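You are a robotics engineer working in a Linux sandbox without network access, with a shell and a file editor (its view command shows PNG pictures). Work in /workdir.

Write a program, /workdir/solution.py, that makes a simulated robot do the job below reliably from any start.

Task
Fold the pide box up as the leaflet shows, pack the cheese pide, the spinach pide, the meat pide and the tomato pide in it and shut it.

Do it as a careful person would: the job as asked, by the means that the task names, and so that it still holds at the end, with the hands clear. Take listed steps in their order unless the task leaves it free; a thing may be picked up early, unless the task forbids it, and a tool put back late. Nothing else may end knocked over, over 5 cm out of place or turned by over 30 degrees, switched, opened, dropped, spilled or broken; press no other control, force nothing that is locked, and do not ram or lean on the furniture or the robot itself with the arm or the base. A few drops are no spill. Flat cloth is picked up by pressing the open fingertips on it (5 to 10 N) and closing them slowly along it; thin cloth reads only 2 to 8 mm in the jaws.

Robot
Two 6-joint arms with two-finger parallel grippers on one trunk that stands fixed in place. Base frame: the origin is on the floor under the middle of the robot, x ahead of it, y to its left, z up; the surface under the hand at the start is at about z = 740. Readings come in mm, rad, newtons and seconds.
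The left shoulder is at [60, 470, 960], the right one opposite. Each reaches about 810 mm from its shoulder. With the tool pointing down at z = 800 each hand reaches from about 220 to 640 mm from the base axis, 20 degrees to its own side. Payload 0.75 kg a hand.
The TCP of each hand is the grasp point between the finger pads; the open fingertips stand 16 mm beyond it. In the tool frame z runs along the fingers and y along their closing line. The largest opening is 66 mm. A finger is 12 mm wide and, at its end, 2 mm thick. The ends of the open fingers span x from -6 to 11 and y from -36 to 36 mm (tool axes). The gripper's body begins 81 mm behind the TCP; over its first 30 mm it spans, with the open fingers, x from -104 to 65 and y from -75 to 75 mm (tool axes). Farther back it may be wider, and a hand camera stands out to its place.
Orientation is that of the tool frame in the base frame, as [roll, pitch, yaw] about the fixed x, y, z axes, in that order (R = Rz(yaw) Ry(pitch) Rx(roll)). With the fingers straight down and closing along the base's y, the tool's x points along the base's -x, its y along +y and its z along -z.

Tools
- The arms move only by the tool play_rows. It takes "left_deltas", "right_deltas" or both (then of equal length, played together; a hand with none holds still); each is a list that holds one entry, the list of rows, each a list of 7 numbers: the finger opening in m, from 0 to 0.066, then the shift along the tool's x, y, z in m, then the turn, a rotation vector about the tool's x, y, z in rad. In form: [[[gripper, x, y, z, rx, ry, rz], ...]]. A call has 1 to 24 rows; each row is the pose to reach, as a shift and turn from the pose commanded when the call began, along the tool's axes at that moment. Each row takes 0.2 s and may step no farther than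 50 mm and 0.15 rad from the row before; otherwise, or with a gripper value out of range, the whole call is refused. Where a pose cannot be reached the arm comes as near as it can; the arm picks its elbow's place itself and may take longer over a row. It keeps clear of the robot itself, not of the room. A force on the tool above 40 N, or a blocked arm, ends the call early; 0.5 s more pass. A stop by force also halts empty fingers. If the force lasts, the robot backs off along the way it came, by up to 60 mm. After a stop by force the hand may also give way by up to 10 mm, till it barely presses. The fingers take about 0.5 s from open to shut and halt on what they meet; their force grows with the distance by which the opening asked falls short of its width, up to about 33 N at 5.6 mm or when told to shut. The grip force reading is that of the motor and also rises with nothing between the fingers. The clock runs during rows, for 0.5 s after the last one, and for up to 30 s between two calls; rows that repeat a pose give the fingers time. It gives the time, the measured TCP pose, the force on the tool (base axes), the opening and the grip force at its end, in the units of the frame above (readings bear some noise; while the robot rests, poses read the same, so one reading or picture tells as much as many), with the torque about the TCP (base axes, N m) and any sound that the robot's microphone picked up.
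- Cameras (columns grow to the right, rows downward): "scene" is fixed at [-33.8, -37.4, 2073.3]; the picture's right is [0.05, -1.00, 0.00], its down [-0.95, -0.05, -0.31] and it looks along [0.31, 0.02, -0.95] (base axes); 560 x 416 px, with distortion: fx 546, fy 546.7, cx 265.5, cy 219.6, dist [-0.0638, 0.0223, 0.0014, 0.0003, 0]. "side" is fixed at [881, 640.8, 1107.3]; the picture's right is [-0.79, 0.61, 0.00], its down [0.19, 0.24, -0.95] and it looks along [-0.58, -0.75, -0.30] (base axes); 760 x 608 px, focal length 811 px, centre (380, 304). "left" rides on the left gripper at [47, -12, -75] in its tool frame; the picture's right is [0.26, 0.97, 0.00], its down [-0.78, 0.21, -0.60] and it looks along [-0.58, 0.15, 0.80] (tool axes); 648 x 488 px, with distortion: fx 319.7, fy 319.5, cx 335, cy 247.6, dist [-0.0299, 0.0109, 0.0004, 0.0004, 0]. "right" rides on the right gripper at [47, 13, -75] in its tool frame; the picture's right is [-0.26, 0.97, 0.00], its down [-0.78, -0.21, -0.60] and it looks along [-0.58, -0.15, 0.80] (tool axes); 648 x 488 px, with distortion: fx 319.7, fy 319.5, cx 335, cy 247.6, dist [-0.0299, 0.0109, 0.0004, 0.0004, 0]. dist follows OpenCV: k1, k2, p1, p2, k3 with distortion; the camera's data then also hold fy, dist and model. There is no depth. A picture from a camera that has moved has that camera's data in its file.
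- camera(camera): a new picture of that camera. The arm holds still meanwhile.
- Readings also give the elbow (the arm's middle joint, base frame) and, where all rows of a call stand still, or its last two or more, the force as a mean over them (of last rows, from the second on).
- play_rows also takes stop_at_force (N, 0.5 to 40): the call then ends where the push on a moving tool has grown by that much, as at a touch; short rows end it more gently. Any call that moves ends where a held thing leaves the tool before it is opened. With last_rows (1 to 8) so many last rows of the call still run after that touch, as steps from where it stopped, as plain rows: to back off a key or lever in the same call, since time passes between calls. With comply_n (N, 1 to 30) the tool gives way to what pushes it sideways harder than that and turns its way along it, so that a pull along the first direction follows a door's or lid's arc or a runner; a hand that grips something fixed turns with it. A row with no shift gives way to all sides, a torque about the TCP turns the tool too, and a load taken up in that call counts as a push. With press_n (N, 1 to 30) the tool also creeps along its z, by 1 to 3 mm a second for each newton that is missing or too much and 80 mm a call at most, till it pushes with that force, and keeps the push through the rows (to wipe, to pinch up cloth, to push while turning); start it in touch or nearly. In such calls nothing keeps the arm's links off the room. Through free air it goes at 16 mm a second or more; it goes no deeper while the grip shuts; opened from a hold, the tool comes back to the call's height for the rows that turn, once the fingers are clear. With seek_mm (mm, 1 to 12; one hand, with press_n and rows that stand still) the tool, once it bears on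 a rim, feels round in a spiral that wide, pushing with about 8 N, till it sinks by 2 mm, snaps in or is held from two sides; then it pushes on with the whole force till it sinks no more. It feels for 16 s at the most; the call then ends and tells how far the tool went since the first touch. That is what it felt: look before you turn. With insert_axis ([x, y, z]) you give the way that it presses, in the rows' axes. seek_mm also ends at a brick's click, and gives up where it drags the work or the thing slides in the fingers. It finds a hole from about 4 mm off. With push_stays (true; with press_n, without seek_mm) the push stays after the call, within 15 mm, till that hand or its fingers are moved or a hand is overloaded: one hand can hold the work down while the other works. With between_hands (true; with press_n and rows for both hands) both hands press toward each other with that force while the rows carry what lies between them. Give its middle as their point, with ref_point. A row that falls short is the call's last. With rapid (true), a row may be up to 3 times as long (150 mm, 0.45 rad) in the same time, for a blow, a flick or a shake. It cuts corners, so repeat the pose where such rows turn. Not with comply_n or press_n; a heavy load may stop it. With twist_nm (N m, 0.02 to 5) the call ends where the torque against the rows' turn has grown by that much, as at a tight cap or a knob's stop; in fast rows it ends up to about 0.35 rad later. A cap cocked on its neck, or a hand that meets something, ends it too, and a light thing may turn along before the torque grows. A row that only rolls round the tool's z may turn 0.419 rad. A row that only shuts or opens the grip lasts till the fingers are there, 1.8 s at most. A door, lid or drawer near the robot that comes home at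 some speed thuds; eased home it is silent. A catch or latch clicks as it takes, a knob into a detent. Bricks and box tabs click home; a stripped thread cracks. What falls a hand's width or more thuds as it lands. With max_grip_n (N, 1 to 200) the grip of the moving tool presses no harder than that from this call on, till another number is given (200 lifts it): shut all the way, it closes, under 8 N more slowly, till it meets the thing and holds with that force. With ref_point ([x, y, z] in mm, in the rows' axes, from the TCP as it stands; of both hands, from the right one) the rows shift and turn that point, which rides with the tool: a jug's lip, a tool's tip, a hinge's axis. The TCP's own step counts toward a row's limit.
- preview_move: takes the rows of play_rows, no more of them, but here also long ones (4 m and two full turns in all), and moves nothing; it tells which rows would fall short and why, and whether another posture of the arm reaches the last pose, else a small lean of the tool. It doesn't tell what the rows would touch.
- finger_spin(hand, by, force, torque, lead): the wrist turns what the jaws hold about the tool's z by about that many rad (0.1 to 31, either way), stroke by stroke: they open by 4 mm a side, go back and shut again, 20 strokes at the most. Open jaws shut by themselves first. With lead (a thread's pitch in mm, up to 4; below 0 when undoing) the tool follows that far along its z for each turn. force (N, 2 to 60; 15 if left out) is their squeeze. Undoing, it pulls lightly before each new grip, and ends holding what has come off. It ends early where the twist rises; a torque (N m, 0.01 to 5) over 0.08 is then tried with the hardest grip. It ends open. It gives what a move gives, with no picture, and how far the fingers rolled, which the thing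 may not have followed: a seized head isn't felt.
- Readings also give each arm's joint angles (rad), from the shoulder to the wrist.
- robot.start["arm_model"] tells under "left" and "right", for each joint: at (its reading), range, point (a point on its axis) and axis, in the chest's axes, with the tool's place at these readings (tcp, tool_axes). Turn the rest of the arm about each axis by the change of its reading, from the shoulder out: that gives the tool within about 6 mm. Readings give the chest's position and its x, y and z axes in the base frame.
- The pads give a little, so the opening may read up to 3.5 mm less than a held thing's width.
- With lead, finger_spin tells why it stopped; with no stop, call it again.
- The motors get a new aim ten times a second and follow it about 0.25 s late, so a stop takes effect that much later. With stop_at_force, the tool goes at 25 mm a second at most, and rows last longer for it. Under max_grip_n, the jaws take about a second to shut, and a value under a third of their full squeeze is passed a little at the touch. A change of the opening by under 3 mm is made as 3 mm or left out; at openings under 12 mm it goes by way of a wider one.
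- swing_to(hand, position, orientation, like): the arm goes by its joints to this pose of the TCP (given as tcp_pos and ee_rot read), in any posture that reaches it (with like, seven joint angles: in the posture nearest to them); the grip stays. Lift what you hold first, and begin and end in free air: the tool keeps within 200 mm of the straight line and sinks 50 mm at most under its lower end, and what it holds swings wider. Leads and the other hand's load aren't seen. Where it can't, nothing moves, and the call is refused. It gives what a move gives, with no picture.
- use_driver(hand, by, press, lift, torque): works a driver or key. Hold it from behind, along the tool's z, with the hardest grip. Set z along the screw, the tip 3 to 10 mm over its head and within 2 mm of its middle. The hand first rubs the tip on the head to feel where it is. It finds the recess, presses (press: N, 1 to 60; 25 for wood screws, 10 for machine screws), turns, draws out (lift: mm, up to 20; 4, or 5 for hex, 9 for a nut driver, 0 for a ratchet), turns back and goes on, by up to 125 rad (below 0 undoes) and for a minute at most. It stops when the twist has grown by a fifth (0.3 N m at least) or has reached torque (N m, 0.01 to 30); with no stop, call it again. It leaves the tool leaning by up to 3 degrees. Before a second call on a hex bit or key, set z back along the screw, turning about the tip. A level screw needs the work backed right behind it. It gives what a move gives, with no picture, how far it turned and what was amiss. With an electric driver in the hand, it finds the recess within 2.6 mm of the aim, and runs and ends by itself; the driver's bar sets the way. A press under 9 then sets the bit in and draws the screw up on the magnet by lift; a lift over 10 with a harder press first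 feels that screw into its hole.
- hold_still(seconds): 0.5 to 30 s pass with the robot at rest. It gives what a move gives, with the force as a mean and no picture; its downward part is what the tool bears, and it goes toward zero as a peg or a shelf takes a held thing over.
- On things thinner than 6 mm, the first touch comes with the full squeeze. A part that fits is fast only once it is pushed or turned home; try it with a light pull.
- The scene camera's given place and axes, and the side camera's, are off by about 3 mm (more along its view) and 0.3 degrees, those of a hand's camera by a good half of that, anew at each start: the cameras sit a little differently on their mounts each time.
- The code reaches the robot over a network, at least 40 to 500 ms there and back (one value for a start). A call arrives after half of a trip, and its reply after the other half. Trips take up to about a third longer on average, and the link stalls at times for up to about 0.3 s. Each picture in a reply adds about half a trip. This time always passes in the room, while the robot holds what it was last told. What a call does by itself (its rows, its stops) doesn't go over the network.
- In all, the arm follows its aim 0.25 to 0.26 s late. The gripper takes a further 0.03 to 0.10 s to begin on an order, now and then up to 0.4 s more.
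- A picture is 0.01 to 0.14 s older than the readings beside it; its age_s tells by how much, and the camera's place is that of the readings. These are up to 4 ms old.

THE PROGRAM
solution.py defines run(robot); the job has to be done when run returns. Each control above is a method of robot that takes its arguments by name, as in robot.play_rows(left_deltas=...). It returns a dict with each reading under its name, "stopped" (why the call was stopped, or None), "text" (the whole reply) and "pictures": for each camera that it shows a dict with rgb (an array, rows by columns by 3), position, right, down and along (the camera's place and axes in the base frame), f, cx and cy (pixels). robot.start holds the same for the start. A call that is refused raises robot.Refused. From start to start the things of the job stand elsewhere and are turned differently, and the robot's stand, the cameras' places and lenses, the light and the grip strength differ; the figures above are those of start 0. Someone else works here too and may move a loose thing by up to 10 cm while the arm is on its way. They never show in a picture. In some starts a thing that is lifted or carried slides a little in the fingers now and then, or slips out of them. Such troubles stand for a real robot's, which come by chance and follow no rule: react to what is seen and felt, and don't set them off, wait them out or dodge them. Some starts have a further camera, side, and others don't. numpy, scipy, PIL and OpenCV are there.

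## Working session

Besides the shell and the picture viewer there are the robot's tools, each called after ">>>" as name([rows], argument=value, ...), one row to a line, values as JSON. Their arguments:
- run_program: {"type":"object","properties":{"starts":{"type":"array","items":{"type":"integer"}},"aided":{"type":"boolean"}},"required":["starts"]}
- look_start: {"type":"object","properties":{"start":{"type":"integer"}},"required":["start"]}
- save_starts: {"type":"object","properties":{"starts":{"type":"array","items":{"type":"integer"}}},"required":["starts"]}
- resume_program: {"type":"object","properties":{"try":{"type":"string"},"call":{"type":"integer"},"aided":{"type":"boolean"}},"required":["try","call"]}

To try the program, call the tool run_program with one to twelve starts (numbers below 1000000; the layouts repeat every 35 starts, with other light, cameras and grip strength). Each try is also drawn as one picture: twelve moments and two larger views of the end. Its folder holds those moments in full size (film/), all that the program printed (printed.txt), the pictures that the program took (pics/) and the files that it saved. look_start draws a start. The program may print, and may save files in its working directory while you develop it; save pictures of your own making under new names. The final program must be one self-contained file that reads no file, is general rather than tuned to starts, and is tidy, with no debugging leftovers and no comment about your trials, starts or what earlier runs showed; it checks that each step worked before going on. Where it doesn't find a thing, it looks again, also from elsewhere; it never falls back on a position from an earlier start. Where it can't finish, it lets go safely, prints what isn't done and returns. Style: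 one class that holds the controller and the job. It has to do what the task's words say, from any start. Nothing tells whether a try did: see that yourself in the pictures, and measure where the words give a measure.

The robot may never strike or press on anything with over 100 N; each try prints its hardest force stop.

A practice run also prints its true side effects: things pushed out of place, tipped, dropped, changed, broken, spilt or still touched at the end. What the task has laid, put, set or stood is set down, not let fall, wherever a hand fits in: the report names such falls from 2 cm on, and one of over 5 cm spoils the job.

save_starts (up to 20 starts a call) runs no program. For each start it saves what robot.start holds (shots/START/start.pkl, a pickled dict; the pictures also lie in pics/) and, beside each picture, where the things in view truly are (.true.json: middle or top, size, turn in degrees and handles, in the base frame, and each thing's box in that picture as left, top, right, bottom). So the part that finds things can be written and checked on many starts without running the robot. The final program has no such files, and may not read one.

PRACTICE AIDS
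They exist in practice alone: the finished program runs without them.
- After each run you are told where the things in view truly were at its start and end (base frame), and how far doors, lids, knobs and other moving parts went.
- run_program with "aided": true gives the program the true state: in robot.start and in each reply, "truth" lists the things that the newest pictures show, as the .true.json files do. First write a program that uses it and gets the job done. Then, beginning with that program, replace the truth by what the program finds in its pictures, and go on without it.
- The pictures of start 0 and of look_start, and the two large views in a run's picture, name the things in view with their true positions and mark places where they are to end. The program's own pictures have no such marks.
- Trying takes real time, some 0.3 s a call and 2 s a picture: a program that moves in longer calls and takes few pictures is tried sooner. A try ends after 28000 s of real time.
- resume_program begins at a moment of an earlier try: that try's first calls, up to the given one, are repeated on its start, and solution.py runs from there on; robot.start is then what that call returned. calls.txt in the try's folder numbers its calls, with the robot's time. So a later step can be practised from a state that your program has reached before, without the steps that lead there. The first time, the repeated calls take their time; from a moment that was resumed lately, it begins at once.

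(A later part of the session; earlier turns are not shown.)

```bash
cd /workdir/dev2; cat arms.py; cat eyes.py
```

```text
from geo import *


class Arms:
    def start_arms(self):
        self.command = {hand: self.read_pose(hand) for hand in HANDS}
        self.aim = {hand: self.joints(hand) for hand in HANDS}
        self.asked = {hand: self.opening(hand) for hand in HANDS}
        self.load, self.trend, self.rubbing = ({hand: np.zeros(6) for hand in HANDS} for _ in range(3))
        self.trim = {hand: np.zeros(12) for hand in HANDS}
        self.trim_doubt = {hand: np.diag((vec(6, 6, 6, 10, 10, 5, 1, 5, 4, 2, 2, 1, 1, 3, 2, 1, 1, 1) / 1000) ** 2)
                           for hand in HANDS}

    def read_pose(self, hand):
        return vec(*self.reply[hand + '_tcp_pos']), Rotation.from_euler('xyz', self.reply[hand + '_ee_rot']).as_matrix()

    def joints(self, hand):
        q = np.array(self.reply[hand + '_joint angles'])[[0, 1, 3, 4, 5, 6]] * JOINT_SIGN[hand]
        return (q + nudged(hand, q, *self.read_pose(hand))) / 2

    def opening(self, hand):
        return self.reply[hand + '_finger_gap']

    def pose(self, hand):
        return forward(hand, self.joints(hand) + self.error(hand))

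    def goal(self, hand):
        return forward(hand, self.aim[hand] + self.error(hand))

    def force(self, hand):
        """The force on the fingers in the box's frame, with the joints' friction taken out."""
        slope = jacobian(hand, self.joints(hand))
        torques = slope.T @ np.r_[self.reply[hand + '_wrist_force'], self.reply[hand + '_torque']] + FRICTION * self.rubbing[hand]
        weight = 1 / (0.4 * FRICTION + 0.1)
        return np.linalg.lstsq(slope[:3].T * weight[:, None], torques * weight, rcond=None)[0] @ self.box_frame()[1]

    def fingertip(self, hand, finger=0):
        """Where a fingertip, or the middle between the two, is in the box's frame."""
        (position, tool), (origin, axes) = self.pose(hand), self.box_frame()
        return (position + tool @ (TIP + vec(0, finger * self.opening(hand) / 2, 0)) - origin) @ axes

    def waypoint(self, tip, tool, opening, finger=0, push=(0, 0, 0)):
        """The pose, opening and load that put a fingertip, or the middle between the two, at a point of the box's frame."""
        origin, axes = self.box_frame()
        tool, force = axes @ tool, axes @ vec(*push)
        arm = tool @ (TIP + vec(0, finger * opening / 2, 0))
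        return origin + axes @ vec(*tip) - arm, tool, opening, np.r_[force, np.cross(arm, force) / 1000]

    def line(self, hand, waypoints, pace=35, spin=7):
        """A path of straight pieces, with at most pace mm and spin degrees to a row."""
        path, last = [], (*self.goal(hand), self.asked[hand], self.load[hand])
        for waypoint in waypoints:
            shift, swing = waypoint[0] - last[0], rotvec(last[1].T @ waypoint[1])
            size = max(np.linalg.norm(shift) / pace, np.degrees(np.linalg.norm(swing)) / spin,
                       np.linalg.norm(waypoint[3] - last[3]) / 6, 0.5)
            for t in steps(0, 1, 1 / size):
                q = inverse(hand, last[0] + t * shift, last[1] @ turn(t * swing)) - self.error(hand)
                path.append((q, last[2] + t * (waypoint[2] - last[2]), last[3] + t * (waypoint[3] - last[3])))
            last = waypoint
        return path

    def arc(self, hand, waypoint):
        """A path through free air that is straight in the joints."""
        first, last = self.aim[hand], inverse(hand, *waypoint[:2]) - self.error(hand)
        size = max(np.linalg.norm(waypoint[0] - self.goal(hand)[0]) / 40, np.abs(last - first).max() / 0.125, 0.5)
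        return [(first + t * (last - first), waypoint[2], np.zeros(6)) for t in steps(0, 1, 1 / size)]

    def commands(self, hand, path):
        """The poses to command for a path, allowing for sag, friction and load."""
        poses, self.trend[hand] = [], np.zeros(6)
        for q, opening, load in path:
            give = jacobian(hand, q).T @ load / STIFFNESS
            step = np.clip((q - self.aim[hand]) / 0.0015, -1, 1)
            if step.any() or not self.trend[hand].any():
                self.trend[hand] = step + (1 - np.abs(step)) * np.clip(give / 0.008, -1, 1)
            self.aim[hand], self.asked[hand], self.load[hand] = q, opening, load
            sag, band = slack(hand, q)
            q = q + give - sag - self.trim[hand][:6] + (band + self.trim[hand][6:]) * self.trend[hand]
            self.check(hand, q, opening)  #dev
            q[2] = max(q[2], STRAIGHTEST)
            poses.append((*forward(hand, q), opening))
        return poses

    def play(self, paths, free=False, rest=0, carrying=False, **options):
        """Plays the hands' paths together; free ones touch nothing. False if the robot broke off.

        The robot also stops when card passes out from between the jaws; that matters only when carrying."""
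        length = max(map(len, paths.values())) + rest
        poses = {hand: self.commands(hand, path + path[-1:] * (length - len(path))) for hand, path in paths.items()}
        before = {hand: self.joints(hand) for hand in paths}
        rows, restarts = [{hand: poses[hand][i] for hand in paths} for i in range(length)], 0
        while rows:
            rows = self.within_limits(rows)
            count = -(-len(rows) // -(-len(rows) // 24))
            stopped = self.send(rows[:count], options)
            if stopped and 'left the tool' in stopped and not carrying and restarts < 5:
                count, restarts = int(re.search(r'\d+|$', stopped)[0] or count) - 1, restarts + 1
            elif stopped:
                for hand in paths:
                    self.aim[hand], self.load[hand] = self.joints(hand), np.zeros(6)
                return False
            rows = rows[count:]
        for hand in paths:
            moved = np.abs(self.joints(hand) - before[hand])
            kept = self.rubbing[hand] * (self.rubbing[hand] * self.trend[hand] > 0)
            self.rubbing[hand] = np.where(moved > 0.002, self.trend[hand], kept)
            self.log_move(hand, moved, free)  #dev
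            if free:
                self.learn(hand, moved)
        return True

    def within_limits(self, targets):
        """Rows that lead through these poses in steps that the robot accepts."""
        rows, last = [], self.command
        for target in targets:
            moves = {hand: (pose[0] - last[hand][0], rotvec(last[hand][1].T @ pose[1])) for hand, pose in target.items()}
            size = max(max(np.linalg.norm(shift) / 49, np.linalg.norm(swing) / 0.147, 0.5) for shift, swing in moves.values())
            rows += [{hand: (last[hand][0] + t * shift, last[hand][1] @ turn(t * swing), target[hand][2])
                      for hand, (shift, swing) in moves.items()} for t in steps(0, 1, 1 / size)]
            last = target
        return rows

    def send(self, rows, options):
        """One call of play_rows. Gives the reason if it ended early."""
        deltas = {}
        for hand in rows[0]:
            position, tool = self.command[hand]
            deltas[hand + '_deltas'] = [[[float(np.clip(row[hand][2], 0, 66)) / 1000, *(row[hand][0] - position) @ tool / 1000,
                                          *rotvec(tool.T @ row[hand][1])] for row in rows]]
            self.command[hand] = rows[-1][hand][:2]
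            spread = np.eye(18)
            spread[:3, 3:6] = np.cross(np.eye(3), self.command[hand][0] - position).T / 1000
            self.trim_doubt[hand] = spread @ self.trim_doubt[hand] @ spread.T
        self.hear(self.robot.play_rows(**deltas, **options))
        stopped = self.reply['stopped']
        if stopped or 'out of reach' in self.reply['text']:
            for hand in HANDS if stopped else rows[0]:
                self.command[hand] = self.read_pose(hand)
                self.trim_doubt[hand][:6, :6] += LOST_COMMAND / 25
            for hand in set(HANDS) - set(rows[0]):
                if stopped and self.load[hand].any():
                    self.play({hand: [(self.aim[hand], self.asked[hand], self.load[hand])]})
            return stopped or 'out of reach'

    def hear(self, reply):
        self.reply = reply
        self.clicked = getattr(self, 'clicked', False) or 'click' in reply['text']
        self.log_call()  #dev

    def learn(self, hand, moved):
        """Corrects the record of the commanded pose, and the sag and friction, from where a free move ended."""
        q, doubt = self.joints(hand), self.trim_doubt[hand]
        miss = q - self.aim[hand]
        doubt[6:12, 6:12] += np.diag(vec(0.5, 2, 2, 0.5, 1, 0.5) / 1000) ** 2 * min(1, moved[:3].max() / 0.3)
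        slope = np.c_[np.linalg.pinv(jacobian(hand, q), 0.01), np.eye(6), -np.diag(self.trend[hand])]
        sliding = (moved > 0.004) & (np.abs(self.trend[hand]) > 0.99)
        noise = np.diag(np.where(sliding, vec(1.5, 1.5, 2, 3, 2.5, 3), vec(4, 15, 10, 5, 6, 5)) / 1000) ** 2
        idle = vec(0, 0, 0, 1, 0, -np.cos(q[4])) * 0.004 / (np.sin(q[4]) ** 2 + 0.02)
        noise += np.outer(idle, idle)
        if miss @ np.linalg.solve(slope @ doubt @ slope.T + noise, miss) > 30:
            doubt[:6, :6] += LOST_COMMAND
            self.note('   lost command', hand, miss * 1000)  #dev
        gain = doubt @ slope.T @ np.linalg.inv(slope @ doubt @ slope.T + noise)
        change, (position, tool) = gain @ miss, self.command[hand]
        self.trim_doubt[hand] = doubt - gain @ slope @ doubt
        self.command[hand] = position + change[:3] * 1000, turn(change[3:6]) @ tool
        self.trim[hand] = self.trim[hand] + change[6:]

    def move(self, hand, waypoints, pace=35, spin=7, **options):
        return self.play({hand: self.line(hand, waypoints, pace, spin)}, **options)

    def wait(self, seconds):
        self.hear(self.robot.hold_still(seconds=seconds))

    def fly(self, hand, waypoint):
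        return self.play({hand: self.arc(hand, waypoint)}, free=True)

    def settle(self, hand, waypoint, pace=15):
        """Goes to a waypoint through free air, and once more if the hand is not quite there."""
        self.move(hand, [waypoint], pace, free=True)
        for _ in range(2):
            self.note('      settle', hand, self.pose(hand)[0] - waypoint[0])  #dev
            if np.linalg.norm(self.pose(hand)[0] - waypoint[0]) < 1.3:
                break
            self.aim[hand] = self.joints(hand)
            self.move(hand, [waypoint], free=True)

    def withdrawal(self, hand, height, opening=None):
        """A path that takes the load off a hand and then raises it."""
        position, tool = self.goal(hand)
        if self.load[hand].any():
            position = self.pose(hand)[0]
        openings = (self.asked[hand], self.asked[hand], self.asked[hand] if opening is None else opening)
        return self.line(hand, [(position + rise * UP, tool, opening, np.zeros(6))
                                for rise, opening in zip((0, min(12, height), height), openings)])

    def lift(self, hand, height, opening=None):
        self.play({hand: self.withdrawal(hand, height, opening)}, free=height > 30)
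from geo import *


class Eyes:
    def start_estimate(self):
        self.state, spread = np.zeros(STATES), np.full(STATES, 0.15)
        self.mount, self.seen_from = {}, {}
        self.tints = {camera: np.zeros(len(TINTS)) for camera in MOUNT}
        for hand in HANDS:
            spread[OFFSET[hand]] = vec(30, 20, 30, 50, 60, 60) / 1000
            spread[DRIFT[hand]] = DRIFT_SIZE
            spread[MOUNT[hand]] = vec(1.7, 1.7, 1.7, 0.003, 0.003, 0.003)
            position, tool = self.read_pose(hand)
            axes, place = told_view(self.reply['pictures'][hand])
            self.mount[hand] = tool.T @ axes, tool.T @ (place - position)
            self.seen_from[hand] = self.joints(hand)
        spread[MOUNT['scene']] = vec(4, 4, 6, 0.006, 0.006, 0.006)
        self.mount['scene'] = told_view(self.reply['pictures']['scene'])
        self.state[BOX] = 330, -30, 0
        self.doubt = np.diag(spread ** 2)

    def forget(self, part, spread, value=None):
        self.doubt[part, :] = self.doubt[:, part] = 0
        index = np.atleast_1d(np.arange(STATES)[part])
        self.doubt[index, index] = np.square(spread)
        if value is not None:
            self.state[part] = value

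    def expect(self, crease, angle, spread=5):
        self.forget(FOLD[crease], spread, angle)

    def folds(self, state=None):
        state = self.state if state is None else state
        return {name: state[i] for name, i in FOLD.items()}

    def box_frame(self, state=None):
        x, y, yaw = (self.state if state is None else state)[BOX]
        return vec(x, y, TABLE), about('z', yaw)

    def error(self, hand, state=None):
        state = self.state if state is None else state
        return state[OFFSET[hand]] + state[DRIFT[hand]]

    def on_mount(self, camera, state):
        axes, place = self.mount[camera]
        error = state[MOUNT[camera]]
        return turn(error[3:]) @ axes, place + error[:3]

    def view(self, picture, state=None):
        state, camera = self.state if state is None else state, picture['camera']
        axes, place = self.on_mount(camera, state)
        if camera == 'scene':
            return axes, place
        position, tool = forward(camera, picture['joints'] + self.error(camera, state))
        return tool @ axes, position + tool @ place

    def prepare(self, camera, picture):
        """Adds to a picture what the estimates need: the arm's joints and how far each pixel is card-coloured."""
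        picture = dict(picture, camera=camera)
        if camera in HANDS:
            axes, place = told_view(picture)
            tool = axes @ self.mount[camera][0].T
            q = picture['joints'] = nudged(camera, self.joints(camera), place - tool @ self.mount[camera][1], tool)
            keep = np.exp(-np.abs(q - self.seen_from[camera]).max() / 0.5)
            self.seen_from[camera], part = q, DRIFT[camera]
            self.state[part] *= keep
            self.doubt[part, :] *= keep
            self.doubt[:, part] *= keep
            self.doubt[part, part] += np.diag(DRIFT_SIZE ** 2) * (1.02 - keep ** 2)
        rgb = cv2.GaussianBlur(picture['rgb'].astype(np.float32), (0, 0), 0.8) + 4
        picture['warmth'] = np.log(rgb[..., 0] / rgb[..., 1])
        picture['light'] = rgb.mean(2) * self.open_view(picture)
        return picture

    def open_view(self, picture):
        """Which pixels the robot's own stand, arms and fingers leave free."""
        camera, view, (height, width) = picture['camera'], self.view(picture), picture['rgb'].shape[:2]
        pixels = np.stack(np.meshgrid(np.arange(1.5, width, 4), np.arange(1.5, height, 4)), -1)
        way = unit(rays(picture, view, pixels))
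        walls = (STAND[:, None] - view[1]) / way
        hidden = np.maximum(walls.min(0).max(1), 0) < walls.max(0).min(1)
        for hand in set(HANDS) - {camera}:
            position, tool, _, (shoulder, _, elbow, wrist, *_) = links(hand, self.joints(hand) + self.error(hand))
            balls = [(a + (b - a) * t, radius) for t in np.linspace(0, 1, 9)
                     for a, b, radius in ((shoulder, elbow, 45), (elbow, wrist, 42), (wrist, position - 70 * tool[:, 2], 42))]
            balls += [(position + tool @ point, radius) for point, radius in gripper_balls(self.opening(hand))]
            for centre, radius in balls:
                ahead = way @ (centre - view[1])
                hidden |= (ahead > 0) & (np.sum((centre - view[1]) ** 2) - ahead ** 2 < (radius + 4) ** 2)
        free = np.uint8(~hidden.reshape(pixels.shape[:2])).repeat(4, 0).repeat(4, 1)[:height, :width].copy()
        if camera in HANDS:
            finger = np.vstack([FINGER_EDGE, [(-27, 6, -55), (21, 26, -42), (16, 4, -45), (5, 40, -45)]])
            for k in (-1, 1):
                corners = project(picture, self.on_mount(camera, self.state), (finger + [0, self.opening(camera) / 2, 0]) * [1, k, 1])
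                hull = cv2.convexHull(np.int32(corners))
                cv2.polylines(cv2.fillConvexPoly(free, hull, 0), [hull], True, 0, 7)
        return free

    def refine(self, state, predict, measured, noise, softness):
        """The state that best fits the measurements and what was known before, its covariance, and the misfits."""
        size = np.sqrt(np.diag(self.doubt))
        misfit = measured - predict(state)
        slope = np.zeros((len(misfit), STATES))
        for i in predict.parts:
            nudge = np.eye(STATES)[i] * (1e-4 if size[i] < 0.1 else 1e-2)
            slope[:, i] = (predict(state + nudge) + misfit - measured) / nudge[i]
        best, left = state, misfit
        for _ in range(4):
            weight = min(1, 40 / max(len(misfit), 1)) / (noise ** 2 + (softness / 3) ** 2 + left ** 2 / 2)
            doubt = np.linalg.solve(np.eye(STATES) + self.doubt @ (slope.T * weight) @ slope, self.doubt)
            best = self.state + doubt @ (slope.T * weight) @ (misfit + slope @ (state - self.state))
            left = misfit - slope @ (best - state)
        return best, (doubt + doubt.T) / 2, left

    def sight_fingers(self, pictures):
        """Finds how a hand's camera sits on its mount from the outline of the open fingers."""
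        hand, lens = pictures[0]['camera'], pictures[0]
        points, directions = along_outline(FINGER_EDGE, 2, 2)
        points = np.vstack([(points + [0, 33, 0]) * [1, k, 1] for k in (-1, 1)])
        directions = np.vstack([directions * [1, k, 1] for k in (-1, 1)])
        layers = [np.log(cv2.GaussianBlur(p['rgb'][..., i].astype(np.float32), (0, 0), 0.8) + 10)
                  for p in pictures for i in range(3)]
        state = self.state
        for span in (16, 10, 6, 3, 2):
            pixels = project(lens, self.on_mount(hand, state), points)
            normal = unit(project(lens, self.on_mount(hand, state), points + directions / 10) - pixels) @ [[0, -1], [1, 0]]
            offsets = np.arange(-span - 1, span + 1.1, 0.5)
            cuts = np.array([sample(layer, pixels[:, None] + offsets[:, None] * normal[:, None]) for layer in layers])
            shift, _ = peak_of(np.abs(cuts[..., 4:] - cuts[..., :-4]).mean(0), offsets[2:-2])

            def predict(trial):
                return (project(lens, self.on_mount(hand, trial), points) * normal).sum(1)
            predict.parts = range(STATES)[MOUNT[hand]]
            state, doubt, misfit = self.refine(state, predict, (pixels * normal).sum(1) + shift, 0.3, span - 2)
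        self.state, self.doubt = state, doubt
        return np.median(np.abs(misfit))

    def panel_frames(self, state):
        origin, axes = self.box_frame(state)
        folds = self.folds(state)
        frames = [placed(name, folds) for name in PANELS]
        return np.array([origin + axes @ shift for shift, _ in frames]), np.array([axes @ fold for _, fold in frames])

    def skyline(self, picture, state):
        """The blank's edges that should show against the table: panel, point, pixel and outward direction."""
        view = self.view(picture, state)
        shifts, turns = self.panel_frames(state)
        axes = turns[RIM_PANEL]
        points = shifts[RIM_PANEL] + np.einsum('nij,nj->ni', axes, RIM_POINT)
        outward = np.einsum('nij,nj->ni', axes, RIM_OUTWARD)
        pixels = project(picture, view, points)
        normal = unit(project(picture, view, points + np.cross(axes[..., 2], outward)) - pixels + 1e-9) @ [[0, -1], [1, 0]]
        normal *= np.where(((project(picture, view, points + outward) - pixels) * normal).sum(1) < 0, -1, 1)[:, None]
        face = np.sign(((project(picture, view, points + axes[..., 2]) - pixels) * normal).sum(1)) * CARD / 2
        points = points + axes[..., 2] * face[:, None]
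        pixels = project(picture, view, points)
        depth = (points - view[1]) @ view[0][:, 2]
        clear = (depth > 40) & (np.abs(pixels - 300).max(1) < 600)
        for distance in (3, 7):
            direction = rays(picture, view, pixels + distance * normal)
            for shift, fold, (_, _, _, outline) in zip(shifts, turns, PANELS.values()):
                start, way = (view[1] - shift) @ fold, direction @ fold
                reach = (CARD / 2 - start[2]) / (way[:, 2] + 1e-9)
                hit = (start + way * reach[:, None])[:, None, :2] - outline
                sides = unit(np.roll(outline, -1, 0) - outline)
                clear &= (reach < 0) | ((hit[..., 1] * sides[:, 0] - hit[..., 0] * sides[:, 1]).min(1) < -0.8)
        return (RIM_PANEL[clear], (RIM_POINT + face[:, None] * UP)[clear], pixels[clear], normal[clear], depth[clear])

    def cardness(self, picture):
        """1 where a pixel has the colour of card, -1 where it has that of the table."""
        if 'cardness' not in picture:
            grid = np.stack(np.meshgrid(np.arange(190, 480, 6), np.arange(-400, 400, 6), TABLE), -1).reshape(-1, 3)
            pixels = project(picture, self.view(picture), grid)
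            warmth, light = sample(picture['warmth'], pixels), sample(picture['light'], pixels)
            shade = 0.25 * np.median(light[light > 0]) if light.any() else 0
            counts = self.tints[picture['camera']]
            counts += np.exp(-((warmth[light > shade, None] - TINTS) / 0.025) ** 2).sum(0)
            paired = np.sqrt(counts) + np.sqrt(np.interp(TINTS - CARD_OVER_TABLE, TINTS, counts))
            picture['tint'] = TINTS[np.argmax(paired * (TINTS > 0.04))]
            picture['cardness'] = np.clip((picture['warmth'] - picture['tint'] + 0.1) / 0.09, -1, 1) * (picture['light'] > shade)
        return picture['cardness']

    def sweep(self, picture, reach, spin):
        """The state with the blank shifted and turned to where its outline fits a picture best."""
        view, cardness = self.view(picture), self.cardness(picture).astype(np.float32)
        _, _, pixels, normal, depth = self.skyline(picture, self.state)
        if len(pixels) < 10:
            return self.state
        cell = 3 if reach > 40 else 2
        origin, half = self.box_frame()[0], int((420 + reach) / cell)
        rim = at_height(picture, view, pixels, TABLE + 1)
        outward = unit(at_height(picture, view, pixels + normal, TABLE + 1) - rim)
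        span = np.arange(-half, half + 1) * cell
        ground = np.stack(np.meshgrid(span, span, 1), -1)[:, :, 0] + origin
        ground = sample(cardness, project(picture, view, ground))
        card, table = (cv2.GaussianBlur(np.clip(k * ground, 0, 1), (0, 0), 1) for k in (1, -1))
        shifts = np.stack(np.meshgrid(*[np.arange(-int(reach / cell), int(reach / cell) + 1)] * 2), -1).reshape(-1, 2)
        best = (-np.inf, None)
        for angle in np.r_[0, steps(0, spin, 1.5), steps(0, -spin, 1.5)]:
            cells = [np.clip(np.rint((rim - origin + k * outward) @ about('z', angle).T / cell)[::2, :2].astype(int)
                             + half + shifts[:, None], 0, 2 * half) @ [1, 2 * half + 1] for k in (-3 * cell, 3 * cell)]
            score = (card.take(cells[0]) * table.take(cells[1]) - 0.5 * table.take(cells[0])).sum(1)
            score -= 0.002 * (np.linalg.norm(shifts, axis=1) * cell + 3 * abs(angle))
            best = max(best, (score.max(), (*shifts[score.argmax()] * cell, angle)), key=lambda found: found[0])
        state = self.state.copy()
        state[BOX] += best[1]
        return state

    def fit(self, picture, state, span):
        """Fits the blank's outline to a picture. Gives state, covariance, and per panel the edges found and missed."""
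        camera, cardness = picture['camera'], self.cardness(picture)
        for span in [s for s in (32, 22, 15, 10, 7) if s <= span] + [5, 3]:
            panel, point, pixels, normal, depth = self.skyline(picture, state)
            offsets = np.arange(-span - 3, span + 3.1, 0.5)
            cuts = pixels[:, None] + offsets[:, None] * normal[:, None]
            warmth, kind = sample(picture['warmth'], cuts, np.nan), sample(cardness, cuts)
            border = (kind[:, :-12] > 0.4) & (kind[:, 12:] < -0.4)
            shift, height = peak_of(np.where(border, np.nan_to_num(warmth[:, 4:-8] - warmth[:, 8:-4]), 0), offsets[6:-6])
            seen = height > 0.05

            def predict(trial):
                shifts, turns = self.panel_frames(trial)
                points = shifts[panel[seen]] + np.einsum('nij,nj->ni', turns[panel[seen]], point[seen])
                return (project(picture, self.view(picture, trial), points) * normal[seen]).sum(1)
            parts = [MOUNT[camera], BOX] + ([OFFSET[camera], DRIFT[camera]] if camera in HANDS else [])
            predict.parts = [i for part in parts for i in range(STATES)[part]] + list(FOLD.values())
            noise = np.hypot(0.5, 0.3 * picture['f'] / depth[seen])
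            state, doubt, misfit = self.refine(state, predict, ((pixels * normal).sum(1) + shift)[seen], noise, span - 3)
        found = np.zeros(len(panel), bool)
        found[seen] = np.abs(misfit) < 2.5 * noise
        inside, outside = (sample(cardness, pixels + k * normal) for k in (-4, 4))
        bare = at_height(picture, self.view(picture, state), pixels + 4 * normal, TABLE)[:, 0] < BOARD_NEAREST
        missed = ~found & ((inside < -0.6) | ((inside > 0.6) & (outside > 0.6) & bare))
        self.debug = pixels, found, missed, misfit  #dev
        return state, doubt, np.bincount(panel[found], minlength=len(PANELS)), np.bincount(panel[missed], minlength=len(PANELS))
```

```bash
cd /workdir/dev2; cat job.py; cat dev.py; cat probe.py; cat dry.py; cat o.sh; cat /workdir/solution.py
```

```text
from geo import *


class Job:
    def __init__(self, robot):
        self.robot, self.reply = robot, robot.start
        self.start_arms()
        self.start_estimate()

    # Looking

    def picture(self, camera):
        reply = self.robot.camera(camera=camera)
        self.log_picture(camera, reply)  #dev
        return self.prepare(camera, reply['pictures'][camera])

    def absorb(self, picture, reach=0, span=10):
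        """Takes a picture into the estimate if the blank shows in it within reach of where it is expected."""
        start = self.sweep(picture, reach, reach / 5) if reach else self.state
        state, doubt, found, missed = self.fit(picture, start, span)
        good = found.sum() >= 15 and missed.sum() < 0.2 * found.sum()
        self.log_fit(picture, state, doubt, found, missed, good)  #dev
        if good:
            self.state, self.doubt = state, doubt
        return good

    def look(self, camera, reach=0, span=10):
        return self.absorb(self.picture(camera), reach, span)

    def loosen(self, shift, spin):
        """Allows for the blank having slid by about so many mm and degrees."""
        self.doubt[BOX, BOX] += np.diag(vec(shift, shift, spin) ** 2)

    def find_blank(self):
        self.forget(BOX, (100, 100, 30), (330, -30, 8))
        return self.absorb(self.prepare('scene', self.reply['pictures']['scene']), 170, 7)

    def calibrate(self):
        """Shows the blank to both hand cameras from several sides, to find where the hands truly are."""
        pictures = [self.prepare(hand, self.reply['pictures'][hand]) for hand in HANDS]
        centre = self.state[BOX][1]
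        for x, aside, height, tilt, lean, roll in SURVEY:
            poses = {hand: (vec(x, k * max(k * centre + 120 + k * 60, 50) + k * aside, TABLE + height),
                            tilted(-k * tilt, lean, k * roll), 66) for hand, k in zip(HANDS, (1, -1))}
            self.play({hand: self.arc(hand, poses[hand]) for hand in HANDS}, free=True)
            pictures += [self.picture(hand) for hand in HANDS]
        for first in range(2):
            self.sight_fingers(pictures[first::2])
        doubt = self.doubt.copy()
        for reach in (90, 0):
            self.doubt = doubt.copy()
            for picture in pictures[2:]:
                self.absorb(picture, reach, 15)

    # Moving and holding the blank

    def shove(self, goal):
        """Slides the blank to a place and turn under a fingertip of each hand."""
        spots, fingers = {'left': vec(20, 215, CARD), 'right': vec(20, -110, CARD)}, {'left': 1, 'right': -1}

        def pressing(hand, height=0, push=(0, 0, 0)):
            return self.waypoint(spots[hand] + height * UP, tilted(-20 * fingers[hand]), 66, fingers[hand], push)
        self.play({hand: self.arc(hand, pressing(hand, 70)) for hand in HANDS}, free=True)
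        for hand in HANDS:
            self.look(hand)
        self.play({hand: self.line(hand, [pressing(hand, 8)], 20) for hand in HANDS}, free=True)
        self.play({hand: self.line(hand, [pressing(hand, 0, -8 * UP)], 4) for hand in HANDS})
        for _ in range(4):
            start, miss = self.state[BOX].copy(), goal - self.state[BOX]
            if np.abs(miss * (1, 1, 3)).max() < 4:
                break
            spots = {hand: self.fingertip(hand, fingers[hand]) for hand in HANDS}
            shift = vec(*miss[:2], 0) @ about('z', start[2])
            for hand in HANDS: self.status(hand, fingers[hand], 'pressing')  #dev
            waypoints = {hand: [] for hand in HANDS}
            for t in steps(0, 1, 8 / np.linalg.norm(miss * (1, 1, 3))):
                self.state[BOX] = start + t * miss
                for hand in HANDS:
                    drag = unit((shift + np.radians(miss[2]) * np.cross(UP, spots[hand])) * (1, 1, 0))
                    waypoints[hand].append(pressing(hand, 0, 4 * drag - 8 * UP))
            self.play({hand: self.line(hand, waypoints[hand]) for hand in HANDS})
            for hand in HANDS: self.status(hand, fingers[hand], 'dragged')  #dev
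            self.loosen(12, 4)
            self.look('scene', 30, 5)
            for hand in HANDS:
                self.look(hand)
        self.play({hand: self.withdrawal(hand, 70) for hand in HANDS}, free=True)
        self.loosen(2, 1)

    def hold(self, hand, x, y, tool, force=14):
        """Presses the blank to the table with the closed fingertips."""
        tip = vec(x, y, CARD + 1)
        self.fly(hand, self.waypoint(tip + 75 * UP, tool, 0))
        self.move(hand, [self.waypoint(tip + 10 * UP, tool, 0)], 20, free=True)
        self.move(hand, [self.waypoint(tip, tool, 0, push=-force * UP)], 4)
        self.status(hand, 0, 'holds')  #dev

    # Getting hold of a panel that lies flat

    def prise(self, hand, panel, x, lean, peak=42):
        """Nips a flat panel between its edge and the card behind its crease, and bends it up far enough to stay off the table."""
        crease, way, edge = extent(panel)
        opening, drop = abs(edge - crease) + 2.5, 5 * abs(cos_sin(lean)[1])

        def outer(beyond, height, push=(0, 0, 0)):
            return self.waypoint((x, edge + way * beyond, drop + height), tilted(-6.5 * way, lean), opening, way, push)
        self.fly(hand, outer(7, 70))
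        self.look(hand)
        self.move(hand, [outer(7, 25)], 20, free=True)
        self.look(hand)
        self.settle(hand, outer(7, 9))
        self.move(hand, [outer(7, 0, (0, 0, -5))], 4)
        self.status(hand, way, 'on table')  #dev
        self.move(hand, [outer(-2, 0, (0, -5 * way, -4))], 3)
        self.status(hand, way, 'at edge')  #dev
        slip = self.fingertip(hand, way) - (x, edge, drop)
        heel = vec(x, crease - 2.5 * way, CARD)

        def nip(angle, squeeze=5):
            chord = spot(panel, {panel: angle}, x, edge, -0.5) - heel
            tool = tilted(way * np.degrees(np.arctan2(chord[2], way * chord[1])), lean)
            position, tool, span, load = self.waypoint(heel + slip + drop * UP, tool, np.linalg.norm(chord), -way, -18 * UP)
            return position, tool, span - squeeze, load
        self.move(hand, [nip(0, 0), nip(0)], spin=3)
        self.status(hand, -way, 'squeezed')  #dev
        self.move(hand, [nip(angle) for angle in steps(0, peak, 4)])
        self.status(hand, -way, 'peak')  #dev
        rest = sprung(peak)
        self.move(hand, [nip(angle) for angle in steps(peak, rest + 3, 5)] + [nip(rest, squeeze) for squeeze in (1, -4)])
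        self.lift(hand, 25, 66)
        self.loosen(4, 2)
        self.expect(panel, rest)

    def scoop(self, hand, panel, x, lean, tilt=33):
        """Slips a finger under a raised edge and closes the jaws on the panel as it lifts it. Gives the depth of the hold."""
        _, way, edge = extent(panel)
        tool, height = tilted(-way * tilt, lean), spot(panel, self.folds(), x, edge, -CARD / 2)[2]
        rest = min(range(60), key=lambda angle: abs(spot(panel, bent(panel, angle), x, edge, -CARD / 2)[2] - height))
        depth = min(14, (height - 2.5 - 5 * abs(cos_sin(lean)[1])) / -tool[2, 2])

        def under(angle, opening, back=0):
            tip = spot(panel, bent(panel, angle), x, edge, -CARD / 2) + depth * tool[:, 2] + vec(0, way * back, 0)
            return self.waypoint(tip, tool, opening, way)

        def room(angle):
            cos, sin = cos_sin(angle + tilt)
            return (depth * cos + 3) / sin + 7
        position, *others = under(rest, 45, 12)
        self.move(hand, [(position + (depth + 22) * UP, *others)], free=True)
        self.move(hand, [(position, *others)], 10, free=True)
        self.status(hand, way, 'before edge')  #dev
        self.move(hand, [under(rest, 42)] + [under(angle, room(angle)) for angle in steps(rest, 90 - tilt, 7)], 8)
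        self.move(hand, [(*under(90 - tilt, CARD)[:2], 0, np.zeros(6))], rest=1)
        self.status(hand, 0, 'pinched')  #dev
        return depth

    # The folds

    def fold_side(self, side):
        """Raises a side wall by its front ear, creases it past upright, and turns the ear in."""
        hand, wall, ear = 'right', named(side, 'side'), named(side, 'front ear')
        inward, upright = (20, 84) if side == NEAR else (8, 90)
        self.shove(WORK_PLACE[side])
        self.mark('shoved ' + wall)  #dev
        self.hold('left', -52 * side, 28, tilted(-32))
        self.prise(hand, ear, 131 * side, -side * inward)
        self.look(hand)
        self.mark('prised ' + wall)  #dev
        depth = self.scoop(hand, ear, 136 * side, -side * inward, 35)
        grip = side * (136 - 6 * cos_sin(inward)[1]), extent(ear)[2] + depth - 6

        def held(raised, turned, swung=upright, opening=0, pull=0, back=0):
            folds = {wall: raised, ear: turned}
            axes, (cos, sin) = placed(ear, folds)[1], cos_sin(swung)
            tool = aligned(axes[:, 2], axes @ vec(side * sin, -cos, 0))
            push = pull * placed(wall, {wall: raised + 0.7 * turned})[1][:, 2]
            return self.waypoint(spot(ear, folds, *grip) + (6 - back) * tool[:, 2], tool, opening, push=push)
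        self.move(hand, [held(angle, 55, np.interp(angle, (0, 85), (-inward, upright)), pull=5) for angle in steps(0, 85, 5)],
                  max_grip_n=16)
        self.status(hand, 0, 'wall 85'); self.peek(hand)  #dev
        self.move(hand, [held(93 - angle / 7, angle) for angle in steps(55, 0, 7)] + [held(angle, min(0, 2 * (137 - angle))) for angle in steps(93, 148, 5)],
                  max_grip_n=200)
        self.wait(10)
        self.status(hand, 0, 'wall 140'); self.peek(hand)  #dev
        self.move(hand, [held(angle, min(0, 2 * (137 - angle))) for angle in steps(148, 90, 6)]
                  + [held(max(86, 90 - angle / 8), angle) for angle in steps(0, 158, 8)], spin=8.3)
        self.status(hand, 0, 'ear 150'); self.peek(hand)  #dev
        self.move(hand, [held(np.interp(angle, (88, 120), (91, 86)), angle) for angle in steps(158, 88, 8)]
                  + [held(91, 88, opening=16, back=back) for back in (0, 0, 60)], spin=8.3)
        self.expect(wall, 87, 6)
        self.expect(ear, 84, 10)
        self.loosen(3, 1.5)
        self.lift('left', 70, 66)
        for camera in HANDS:
            self.look(camera, span=15)
        self.mark('folded ' + wall)  #dev

    def fold_front(self, skip=False):
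        """Creases the front wall and its inner wall."""
        hand, panel, x = 'right', 'inner wall', 28
        edge = extent(panel)[2]
        if not skip:
            self.hold('left', -10, 70, tilted(-45), 22)
            self.prise(hand, panel, x, 0, 48)
            self.look(hand)
        self.mark('prised front')  #dev
        depth = self.scoop(hand, panel, x, 0, 35)

        def held(wall, hem, strain=0, opening=0, back=0):
            tool = tilted(90 - wall - hem)
            return self.waypoint(spot(panel, hemmed(wall, hem), x, edge + depth) - back * tool[:, 2], tool, opening,
                                 push=strain * (9 * tool[:, 1] + 5 * tool[:, 2]))
        self.move(hand, [held(34 - 8 * t, 21 + 89 * t, min(1, 3 * t) * 0.7) for t in steps(0, 1, 0.09)])
        self.status(hand, 0, 'hemmed'); self.peek(hand)  #dev
        self.move(hand, [held(wall, 136 - wall) for wall in steps(26, 82, 7)], rest=3)
        self.status(hand, 0, 'raised'); self.peek(hand)  #dev
        self.move(hand, [held(wall, 54) for wall in steps(82, 38, 7)] + [held(38, 54, 0, 14, back) for back in (0, 0, depth + 25)])
        self.peek(hand)  #dev
        self.mark('raised front')  #dev

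    def roll_front(self):
        """Stands the front wall up with one finger and rolls its inner wall over the ears with the other."""
        hand, panel, x = 'right', 'inner wall', 28
        edge = extent(panel)[2]

        def raising(wall, back=0, height=0):
            folds, tool = {'front wall': wall}, tilted(np.interp(wall, (40, 80), (50, 66)))
            return self.waypoint(spot('front wall', folds, x, -122, -CARD / 2) - back * tool[:, 2] + height * UP, tool, 66, -1,
                                 placed('front wall', folds)[1][:, 2] * np.interp(wall, (30, 80), (0, 6)))

        def rolling(hem):
            folds = hemmed(89, hem)
            tip = spot(panel, folds, x, edge + 7, -CARD / 2)
            span = tip[1:] - (-88.5, np.interp(hem, (55, 95, 125, 180), (38, 29, 19, 15)))
            tilt = min(np.degrees(np.arctan2(span[1], span[0])), 0.7 * (178 - hem))
            push = placed(panel, folds)[1][:, 2] * np.interp(hem, (50, 100, 130, 170), (0, 6, 5, 0))
            return self.waypoint(tip, tilted(tilt), span[0] / cos_sin(tilt)[0] - np.interp(hem, (90, 150), (0, 2)), 1,
                                 push + vec(0, np.interp(hem, (50, 100, 130, 170), (5, 5, 7, 3)), 0))
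        self.move(hand, [raising(14, 70, 35), raising(14, 70)], 25, free=True)
        self.move(hand, [raising(14)] + [raising(wall) for wall in steps(14, 88, 8)], 15)
        self.status(hand, -1, 'wall up'); self.peek(hand)  #dev
        for a, b in ((40, 90), (90, 120), (120, 140), (140, 160), (160, 176)):
            self.move(hand, [rolling(hem) for hem in steps(a, b, 6)], 15)
            self.status(hand, 1, f'hem {b}'); self.peek(hand)  #dev
        position, tool, _, load = rolling(180)
        self.move(hand, [(position, tool, 0, load)], rest=2)
        for _ in range(4):
            self.status(hand, 1, 'squeezed'); self.peek(hand)  #dev
            if self.opening(hand) < 11:
                break
            self.wait(3)
        self.mark('squeezed front')  #dev

    def seat_tabs(self):
        """Presses on the top of the pinched front wall till its tabs click into their slots."""
        self.move('right', [(*self.pose('right'), 0, np.zeros(6))], rest=1, max_grip_n=10)
        self.lift('left', 45)
        tool, self.clicked = tilted(-70, 5), False
        self.move('left', [self.waypoint((-75, y, z), tool, 0) for y, z in ((-20, 75), (-91, 63))], free=True)
        self.move('left', [self.waypoint((-75, -91, 53.5), tool, 0, push=-30 * UP)], 4)
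        position, axes = self.pose('right')
        self.move('right', [(position, axes, 0, np.r_[-22 * UP, 0, 0, 0])])
        for _ in range(5):
            self.status('right', 1, 'pulling')  #dev
            self.status('left', 0, 'pressing'); self.peek('right')  #dev
            if self.clicked:
                break
            self.wait(3)
        self.move('right', [(*self.pose('right'), opening, np.zeros(6)) for opening in (0, 0, 24)], max_grip_n=200)
        self.lift('right', 70, 66)
        self.wait(6)
        self.status('left', 0, 'seated'); self.peek('right')  #dev
        self.lift('left', 70, 66)
        for crease in ('front wall', 'wall top', 'inner wall', 'near side', 'far side', 'near front ear', 'far front ear'):
            self.expect(crease, 89.5, 1)
        self.loosen(4, 2)
        for camera in HANDS:
            self.look(camera, span=15)
        self.mark('seated')  #dev
"""Development harness: logging, marks, dry runs."""
import pickle, copy, time, os, traceback
from geo import *
from arms import Arms
from eyes import Eyes
from job import Job
np.set_printoptions(precision=1,suppress=True,linewidth=220)
TRUE={n:'pide box '+n.replace('near','left').replace('far','right').replace('wing','lid wing').replace('flap','lid flap') for n in CREASES}
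SHORT={n:''.join(w[0] for w in n.split()) for n in CREASES}|{'front wall':'FW','wall top':'WT','inner wall':'IW','back wall':'BW','lid':'LID','flap':'FLAP'}
def true_box(seen):
    folds={n:seen[t]['now'] for n,t in TRUE.items() if t in seen}
    P=[(spot(n,folds,*(PANELS[n][3].min(0)+PANELS[n][3].max(0))/2)[:2],seen[t]['centre'][:2]) for n,t in TRUE.items() if t in seen and (PANELS[n][0]=='base' or PANELS[n][0] in folds) and 'wing' not in n and 'inner' not in n]
    if 'pide box' in seen: P.append(((0,0),seen['pide box']['centre'][:2]))
    if len(P)<4: return (vec(*seen['pide box']['centre'][:2],seen['pide box']['yaw']) if 'pide box' in seen else None),folds
    A,B=(np.array(x,float) for x in zip(*P)); H=(A-A.mean(0)).T@(B-B.mean(0)); y=np.degrees(np.arctan2(H[0,1]-H[1,0],H[0,0]+H[1,1]))
    return vec(*(B.mean(0)-about('z',y)[:2,:2]@A.mean(0)),y),folds
class Dev(Job,Arms,Eyes):
    KEEP=('robot','out','marks','pics','debug','moves')
    def __init__(s,robot,resume=None):
        s.out=open('out.txt','w',buffering=1); s.marks={}; s.pics=[]; s.moves=[]; s.n=0; s.seen={}; s.flags={}; s.robot=robot
        if resume:
            s.__dict__.update(pickle.load(open(f'/workdir/runs/{resume[0]}/marks.pkl','rb'))[resume[1]])
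        else: Job.__init__(s,robot)
    def note(s,*a): print(f'[{s.n} {s.reply["time_s"]:.0f}s]',*a,file=s.out)
    def log_call(s):
        s.n+=1; r=s.reply
        extra=[l for l in r['text'].split('\n') if not l.split(':')[0] in r and 'allow a turn' not in l and 'stops so far' not in l]
        extra+=[f'{k}: {v}' for k,v in r.items() if 'sound' in k or 'heard' in k or 'click' in str(v)[:80]]
        if extra or r['stopped']: s.note('   !!',r['stopped'],extra)
    def log_picture(s,camera,reply):
        s.n+=1; s.seen={t['name']:t for t in (reply.get('truth') or [])}
        s.pics.append(dict(camera=camera,n=s.n,picture=reply['pictures'][camera],seen=s.seen,vars=s.snapshot()))
    def log_move(s,h,moved,free):
        s.moves.append(dict(n=s.n,hand=h,aim=s.aim[h].copy(),q=s.joints(h),trend=s.trend[h].copy(),trim=s.trim[h].copy(),moved=moved,free=free,load=s.load[h].copy(),cmd=inverse(h,*s.command[h]),wrench=np.r_[s.reply[h+'_wrist_force'],s.reply[h+'_torque']]))
    def truth(s):
        box,folds=true_box(s.seen); return box,{SHORT[n]:round(a) for n,a in folds.items() if abs(a)>1.5}
    def log_fit(s,p,state,doubt,found,missed,good):
        box,folds=s.truth(); c=p['camera']; d=''
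        if c in HANDS:
            def rel(st): P,R=forward(c,p['joints']+s.error(c,st)); o,B=s.box_frame(st); return B.T@(P+R@TIP-o)
            d=f'tip {rel(state)} moved {rel(state)-rel(s.state)}'
        s.note('  see',c,'ok' if good else 'BAD',f'{found.sum()}/{missed.sum()}',d,'box',state[BOX],'' if box is None else f'err {state[BOX]-box}',{SHORT[n]:round(a) for n,a in s.folds(state).items() if abs(a)>1.5} or '',folds or '')
        px,f,m,_=s.debug; im=p['rgb'].copy()
        for u,ff,mm in zip(px,f,m): cv2.circle(im,tuple(np.rint(u).astype(int)),2,(0,0,255) if ff else (255,0,0) if mm else (255,255,0),-1)
        cv2.imwrite(f'fit_{s.n:03d}_{c}.jpg',im[:,:,::-1])
    def peek(s,camera='scene'):
        s.log_picture(camera,s.robot.camera(camera=camera)); b=s.seen.get('pide box'); s.note('  peek',camera,*s.truth(),b and b['tilt'] or '')
    def status(s,h,f=0,tag=''):
        (p,R),(g,G),B=s.pose(h),s.goal(h),s.box_frame()[1]
        s.note(tag,h,'tip',s.fingertip(h,f),'err',(p-g)@B,'rot',np.degrees(rotvec(R@G.T))@B,'F',s.force(h),'gap',s.opening(h))
    def check(s,h,q,g):
        a=s.aim[h]; bad=[]
        if min(q[2],a[2])<.72: bad.append(f'reach {q[2]:.2f}')
        if abs(a[3])>2.8 or abs(a[5])>2.9 or not .25<a[4]<2.1 or a[1]>1.2: bad.append(f'joints {np.round(a,2).tolist()}')
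        P,R=s.goal(h)
        G=np.array([[x*(1-t)+X*t,y*(g/2+2+20*t),16-62*t] for t in np.linspace(0,1,8) for x,X in ((-1,-27),(10,21)) for y in (-1,1)]+[[x,y,z] for x in (-104,-55) for y in (-22,22) for z in (-98,-135)]+[[x,y,z] for x in (45,65) for y in (-24,24) for z in (-76,-95)]+[[x,y,z] for x in (-30,14) for y in (-max(52,42+g/2),max(52,42+g/2)) for z in (-70,-105)])@R.T+P
        d=np.hypot(np.clip(G[:,0]-178,0,None),np.clip(G[:,2]-838,0,None)).min()
        if d<10: bad.append(f'stand {d:.0f}')
        if G[32:,2].min()<752: bad.append(f'table {G[32:,2].min()-740:.0f}')
        def balls(k):
            P,R=s.goal(k); return [(P+R@c,r) for c,r in gripper_balls(s.asked[k])]+[(P-R[:,2]*z,r) for z,r in ((115,38),(150,45),(200,52))]
        d=min(np.linalg.norm(c-C)-r-R for c,r in balls('left') for C,R in balls('right'))
        if d<15: bad.append(f'hands {d:.0f}')
        for b in bad:
            k=(s.n,h,b.split()[0])
            if k not in s.flags: s.flags[k]=b; s.note('   CHECK',h,b,'line',[f.lineno for f in traceback.extract_stack() if f.filename.endswith('job.py')])
    def snapshot(s): return copy.deepcopy({k:v for k,v in s.__dict__.items() if k not in s.KEEP and k!='reply'}|{'reply':{k:v for k,v in s.reply.items() if k!='pictures'}})
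    def mark(s,name='end'): s.marks[name]=s.snapshot(); s.note('MARK',name,s.n)
    def dump(s):
        s.mark(); pickle.dump(s.moves,open('moves.pkl','wb')); pickle.dump(s.pics,open('pics.pkl','wb')); pickle.dump(s.marks,open('marks.pkl','wb'))
import sys; sys.path.insert(0,'/workdir/dev2')
from geo import *
np.set_printoptions(precision=2,suppress=True,linewidth=200)
def way(box,tip,tool,opening=0,finger=0):
    B=about('z',box[2]); T=B@tool
    return vec(box[0],box[1],TABLE)+B@vec(*tip)-T@(TIP+vec(0,finger*opening/2,0)),T,opening
def balls(P,R,g): return [(P+R@c,r) for c,r in gripper_balls(g)]+[(P-R[:,2]*z,r) for z,r in ((115,38),(150,45),(200,52))]
def clear(a,b): return min(np.linalg.norm(c-C)-r-R for c,r in balls(*a) for C,R in balls(*b))
def hull(P,R,g): return np.array([[x*(1-t)+X*t,y*(g/2+2+20*t),16-62*t] for t in np.linspace(0,1,8) for x,X in ((-1,-27),(10,21)) for y in (-1,1)]+[[x,y,z] for x in (-104,-55) for y in (-22,22) for z in (-98,-135)]+[[x,y,z] for x in (45,65) for y in (-24,24) for z in (-76,-95)]+[[x,y,z] for x in (-30,14) for y in (-max(52,42+g/2),max(52,42+g/2)) for z in (-70,-105)])@R.T+P
def stand(w):
    G=hull(*w); return np.hypot(np.clip(G[:,0]-178,0,None),np.clip(G[:,2]-838,0,None)).min()
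def low(w): return hull(*w)[32:,2].min()-TABLE
def show(h,w,other=None): return f'{inverse(h,*w[:2])} stand {stand(w):.0f} low {low(w):.0f}'+('' if other is None else f' hands {clear(w,other):.0f}')
"""Runs solution.py against an ideal robot, to catch unreachable poses and typos."""
import sys,runpy,os,pickle
sys.path[:0]=['/workdir/dev2','/workdir/dev']; import dev,util; from geo import *
os.makedirs('/tmp/dry',exist_ok=True); os.chdir('/tmp/dry'); D=dev.Dev
S=int(sys.argv[1]) if len(sys.argv)>1 else 25
def send(s,rows,options):
    for h in rows[0]:
        s.command[h]=rows[-1][h][:2]; q=s.aim[h]; P,R=forward(h,q); j=q*JOINT_SIGN[h]
        s.reply.update({h+'_joint angles':[j[0],j[1],0,*j[2:]],h+'_tcp_pos':P,h+'_ee_rot':Rotation.from_matrix(R).as_euler('xyz'),h+'_finger_gap':max(s.asked[h],2.5)})
    D.last=s; s.n+=1; s.reply['time_s']+=.9+.2*len(rows)
def find(s): c,y=util.boxpose(util.truth(S)); s.state[BOX]=[*c,y]; return True
D.send=send; D.find_blank=find; D.picture=lambda s,c:{'camera':c}; D.absorb=lambda s,*a,**k:True; D.sight_fingers=D.peek=D.status=D.learn=lambda *a,**k:None
D.dump=lambda s:print('time',s.reply['time_s'],'calls',s.n)
class Rb:
    def hold_still(s,seconds): return D.last.reply
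    start=pickle.load(open(f'/workdir/shots/{S}/start.pkl','rb'))
try: runpy.run_path('/workdir/solution.py')['run'](Rb())
finally: os.system('grep -E "CHECK|MARK" out.txt')
#!/bin/bash
# o.sh START [pattern]: the last run's log
d=$(ls -d /workdir/runs/*_start$1 | tail -1); echo $d; grep -E "${2:-.}" $d/out.txt | sed "s/  */ /g; s/\[ /[/g; s/'//g; s/; the commanded pose is now the measured one//" | cut -c1-${3:-190}
import sys; sys.path.insert(0,'/workdir/dev2')
from dev import *
def run(robot):
    a=Dev(robot,resume=('048_start25','raised front'))
    try:
        a.roll_front(); a.seat_tabs()
    finally: a.dump()
```

```bash
cd /workdir; ls runs | tail -8; ls runs/050_start25 runs/050_start25/film | head -60; cat runs/050_start25/printed.txt | head -30; ls; ls start0/pics
```

```text
043_start25
044_start25
045_start25
046_start25
047_start25
048_start25
049_start25
050_start25
runs/050_start25:
calls.txt
film
film.png
fit_160_left.jpg
fit_161_right.jpg
marks.pkl
moves.pkl
out.txt
pics
pics.pkl
printed.txt
solution.py

runs/050_start25/film:
00_184s.png
01_194s.png
02_206s.png
03_206s.png
04_220s.png
05_232s.png
06_244s.png
07_257s.png
08_274s.png
09_274s.png
10_289s.png
11_293s.png
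dev
dev2
pics
runs
shots
solution.py
start0
000_left.json
000_left.png
000_right.json
000_right.png
000_scene.json
000_scene.png
000_side.json
000_side.png
```

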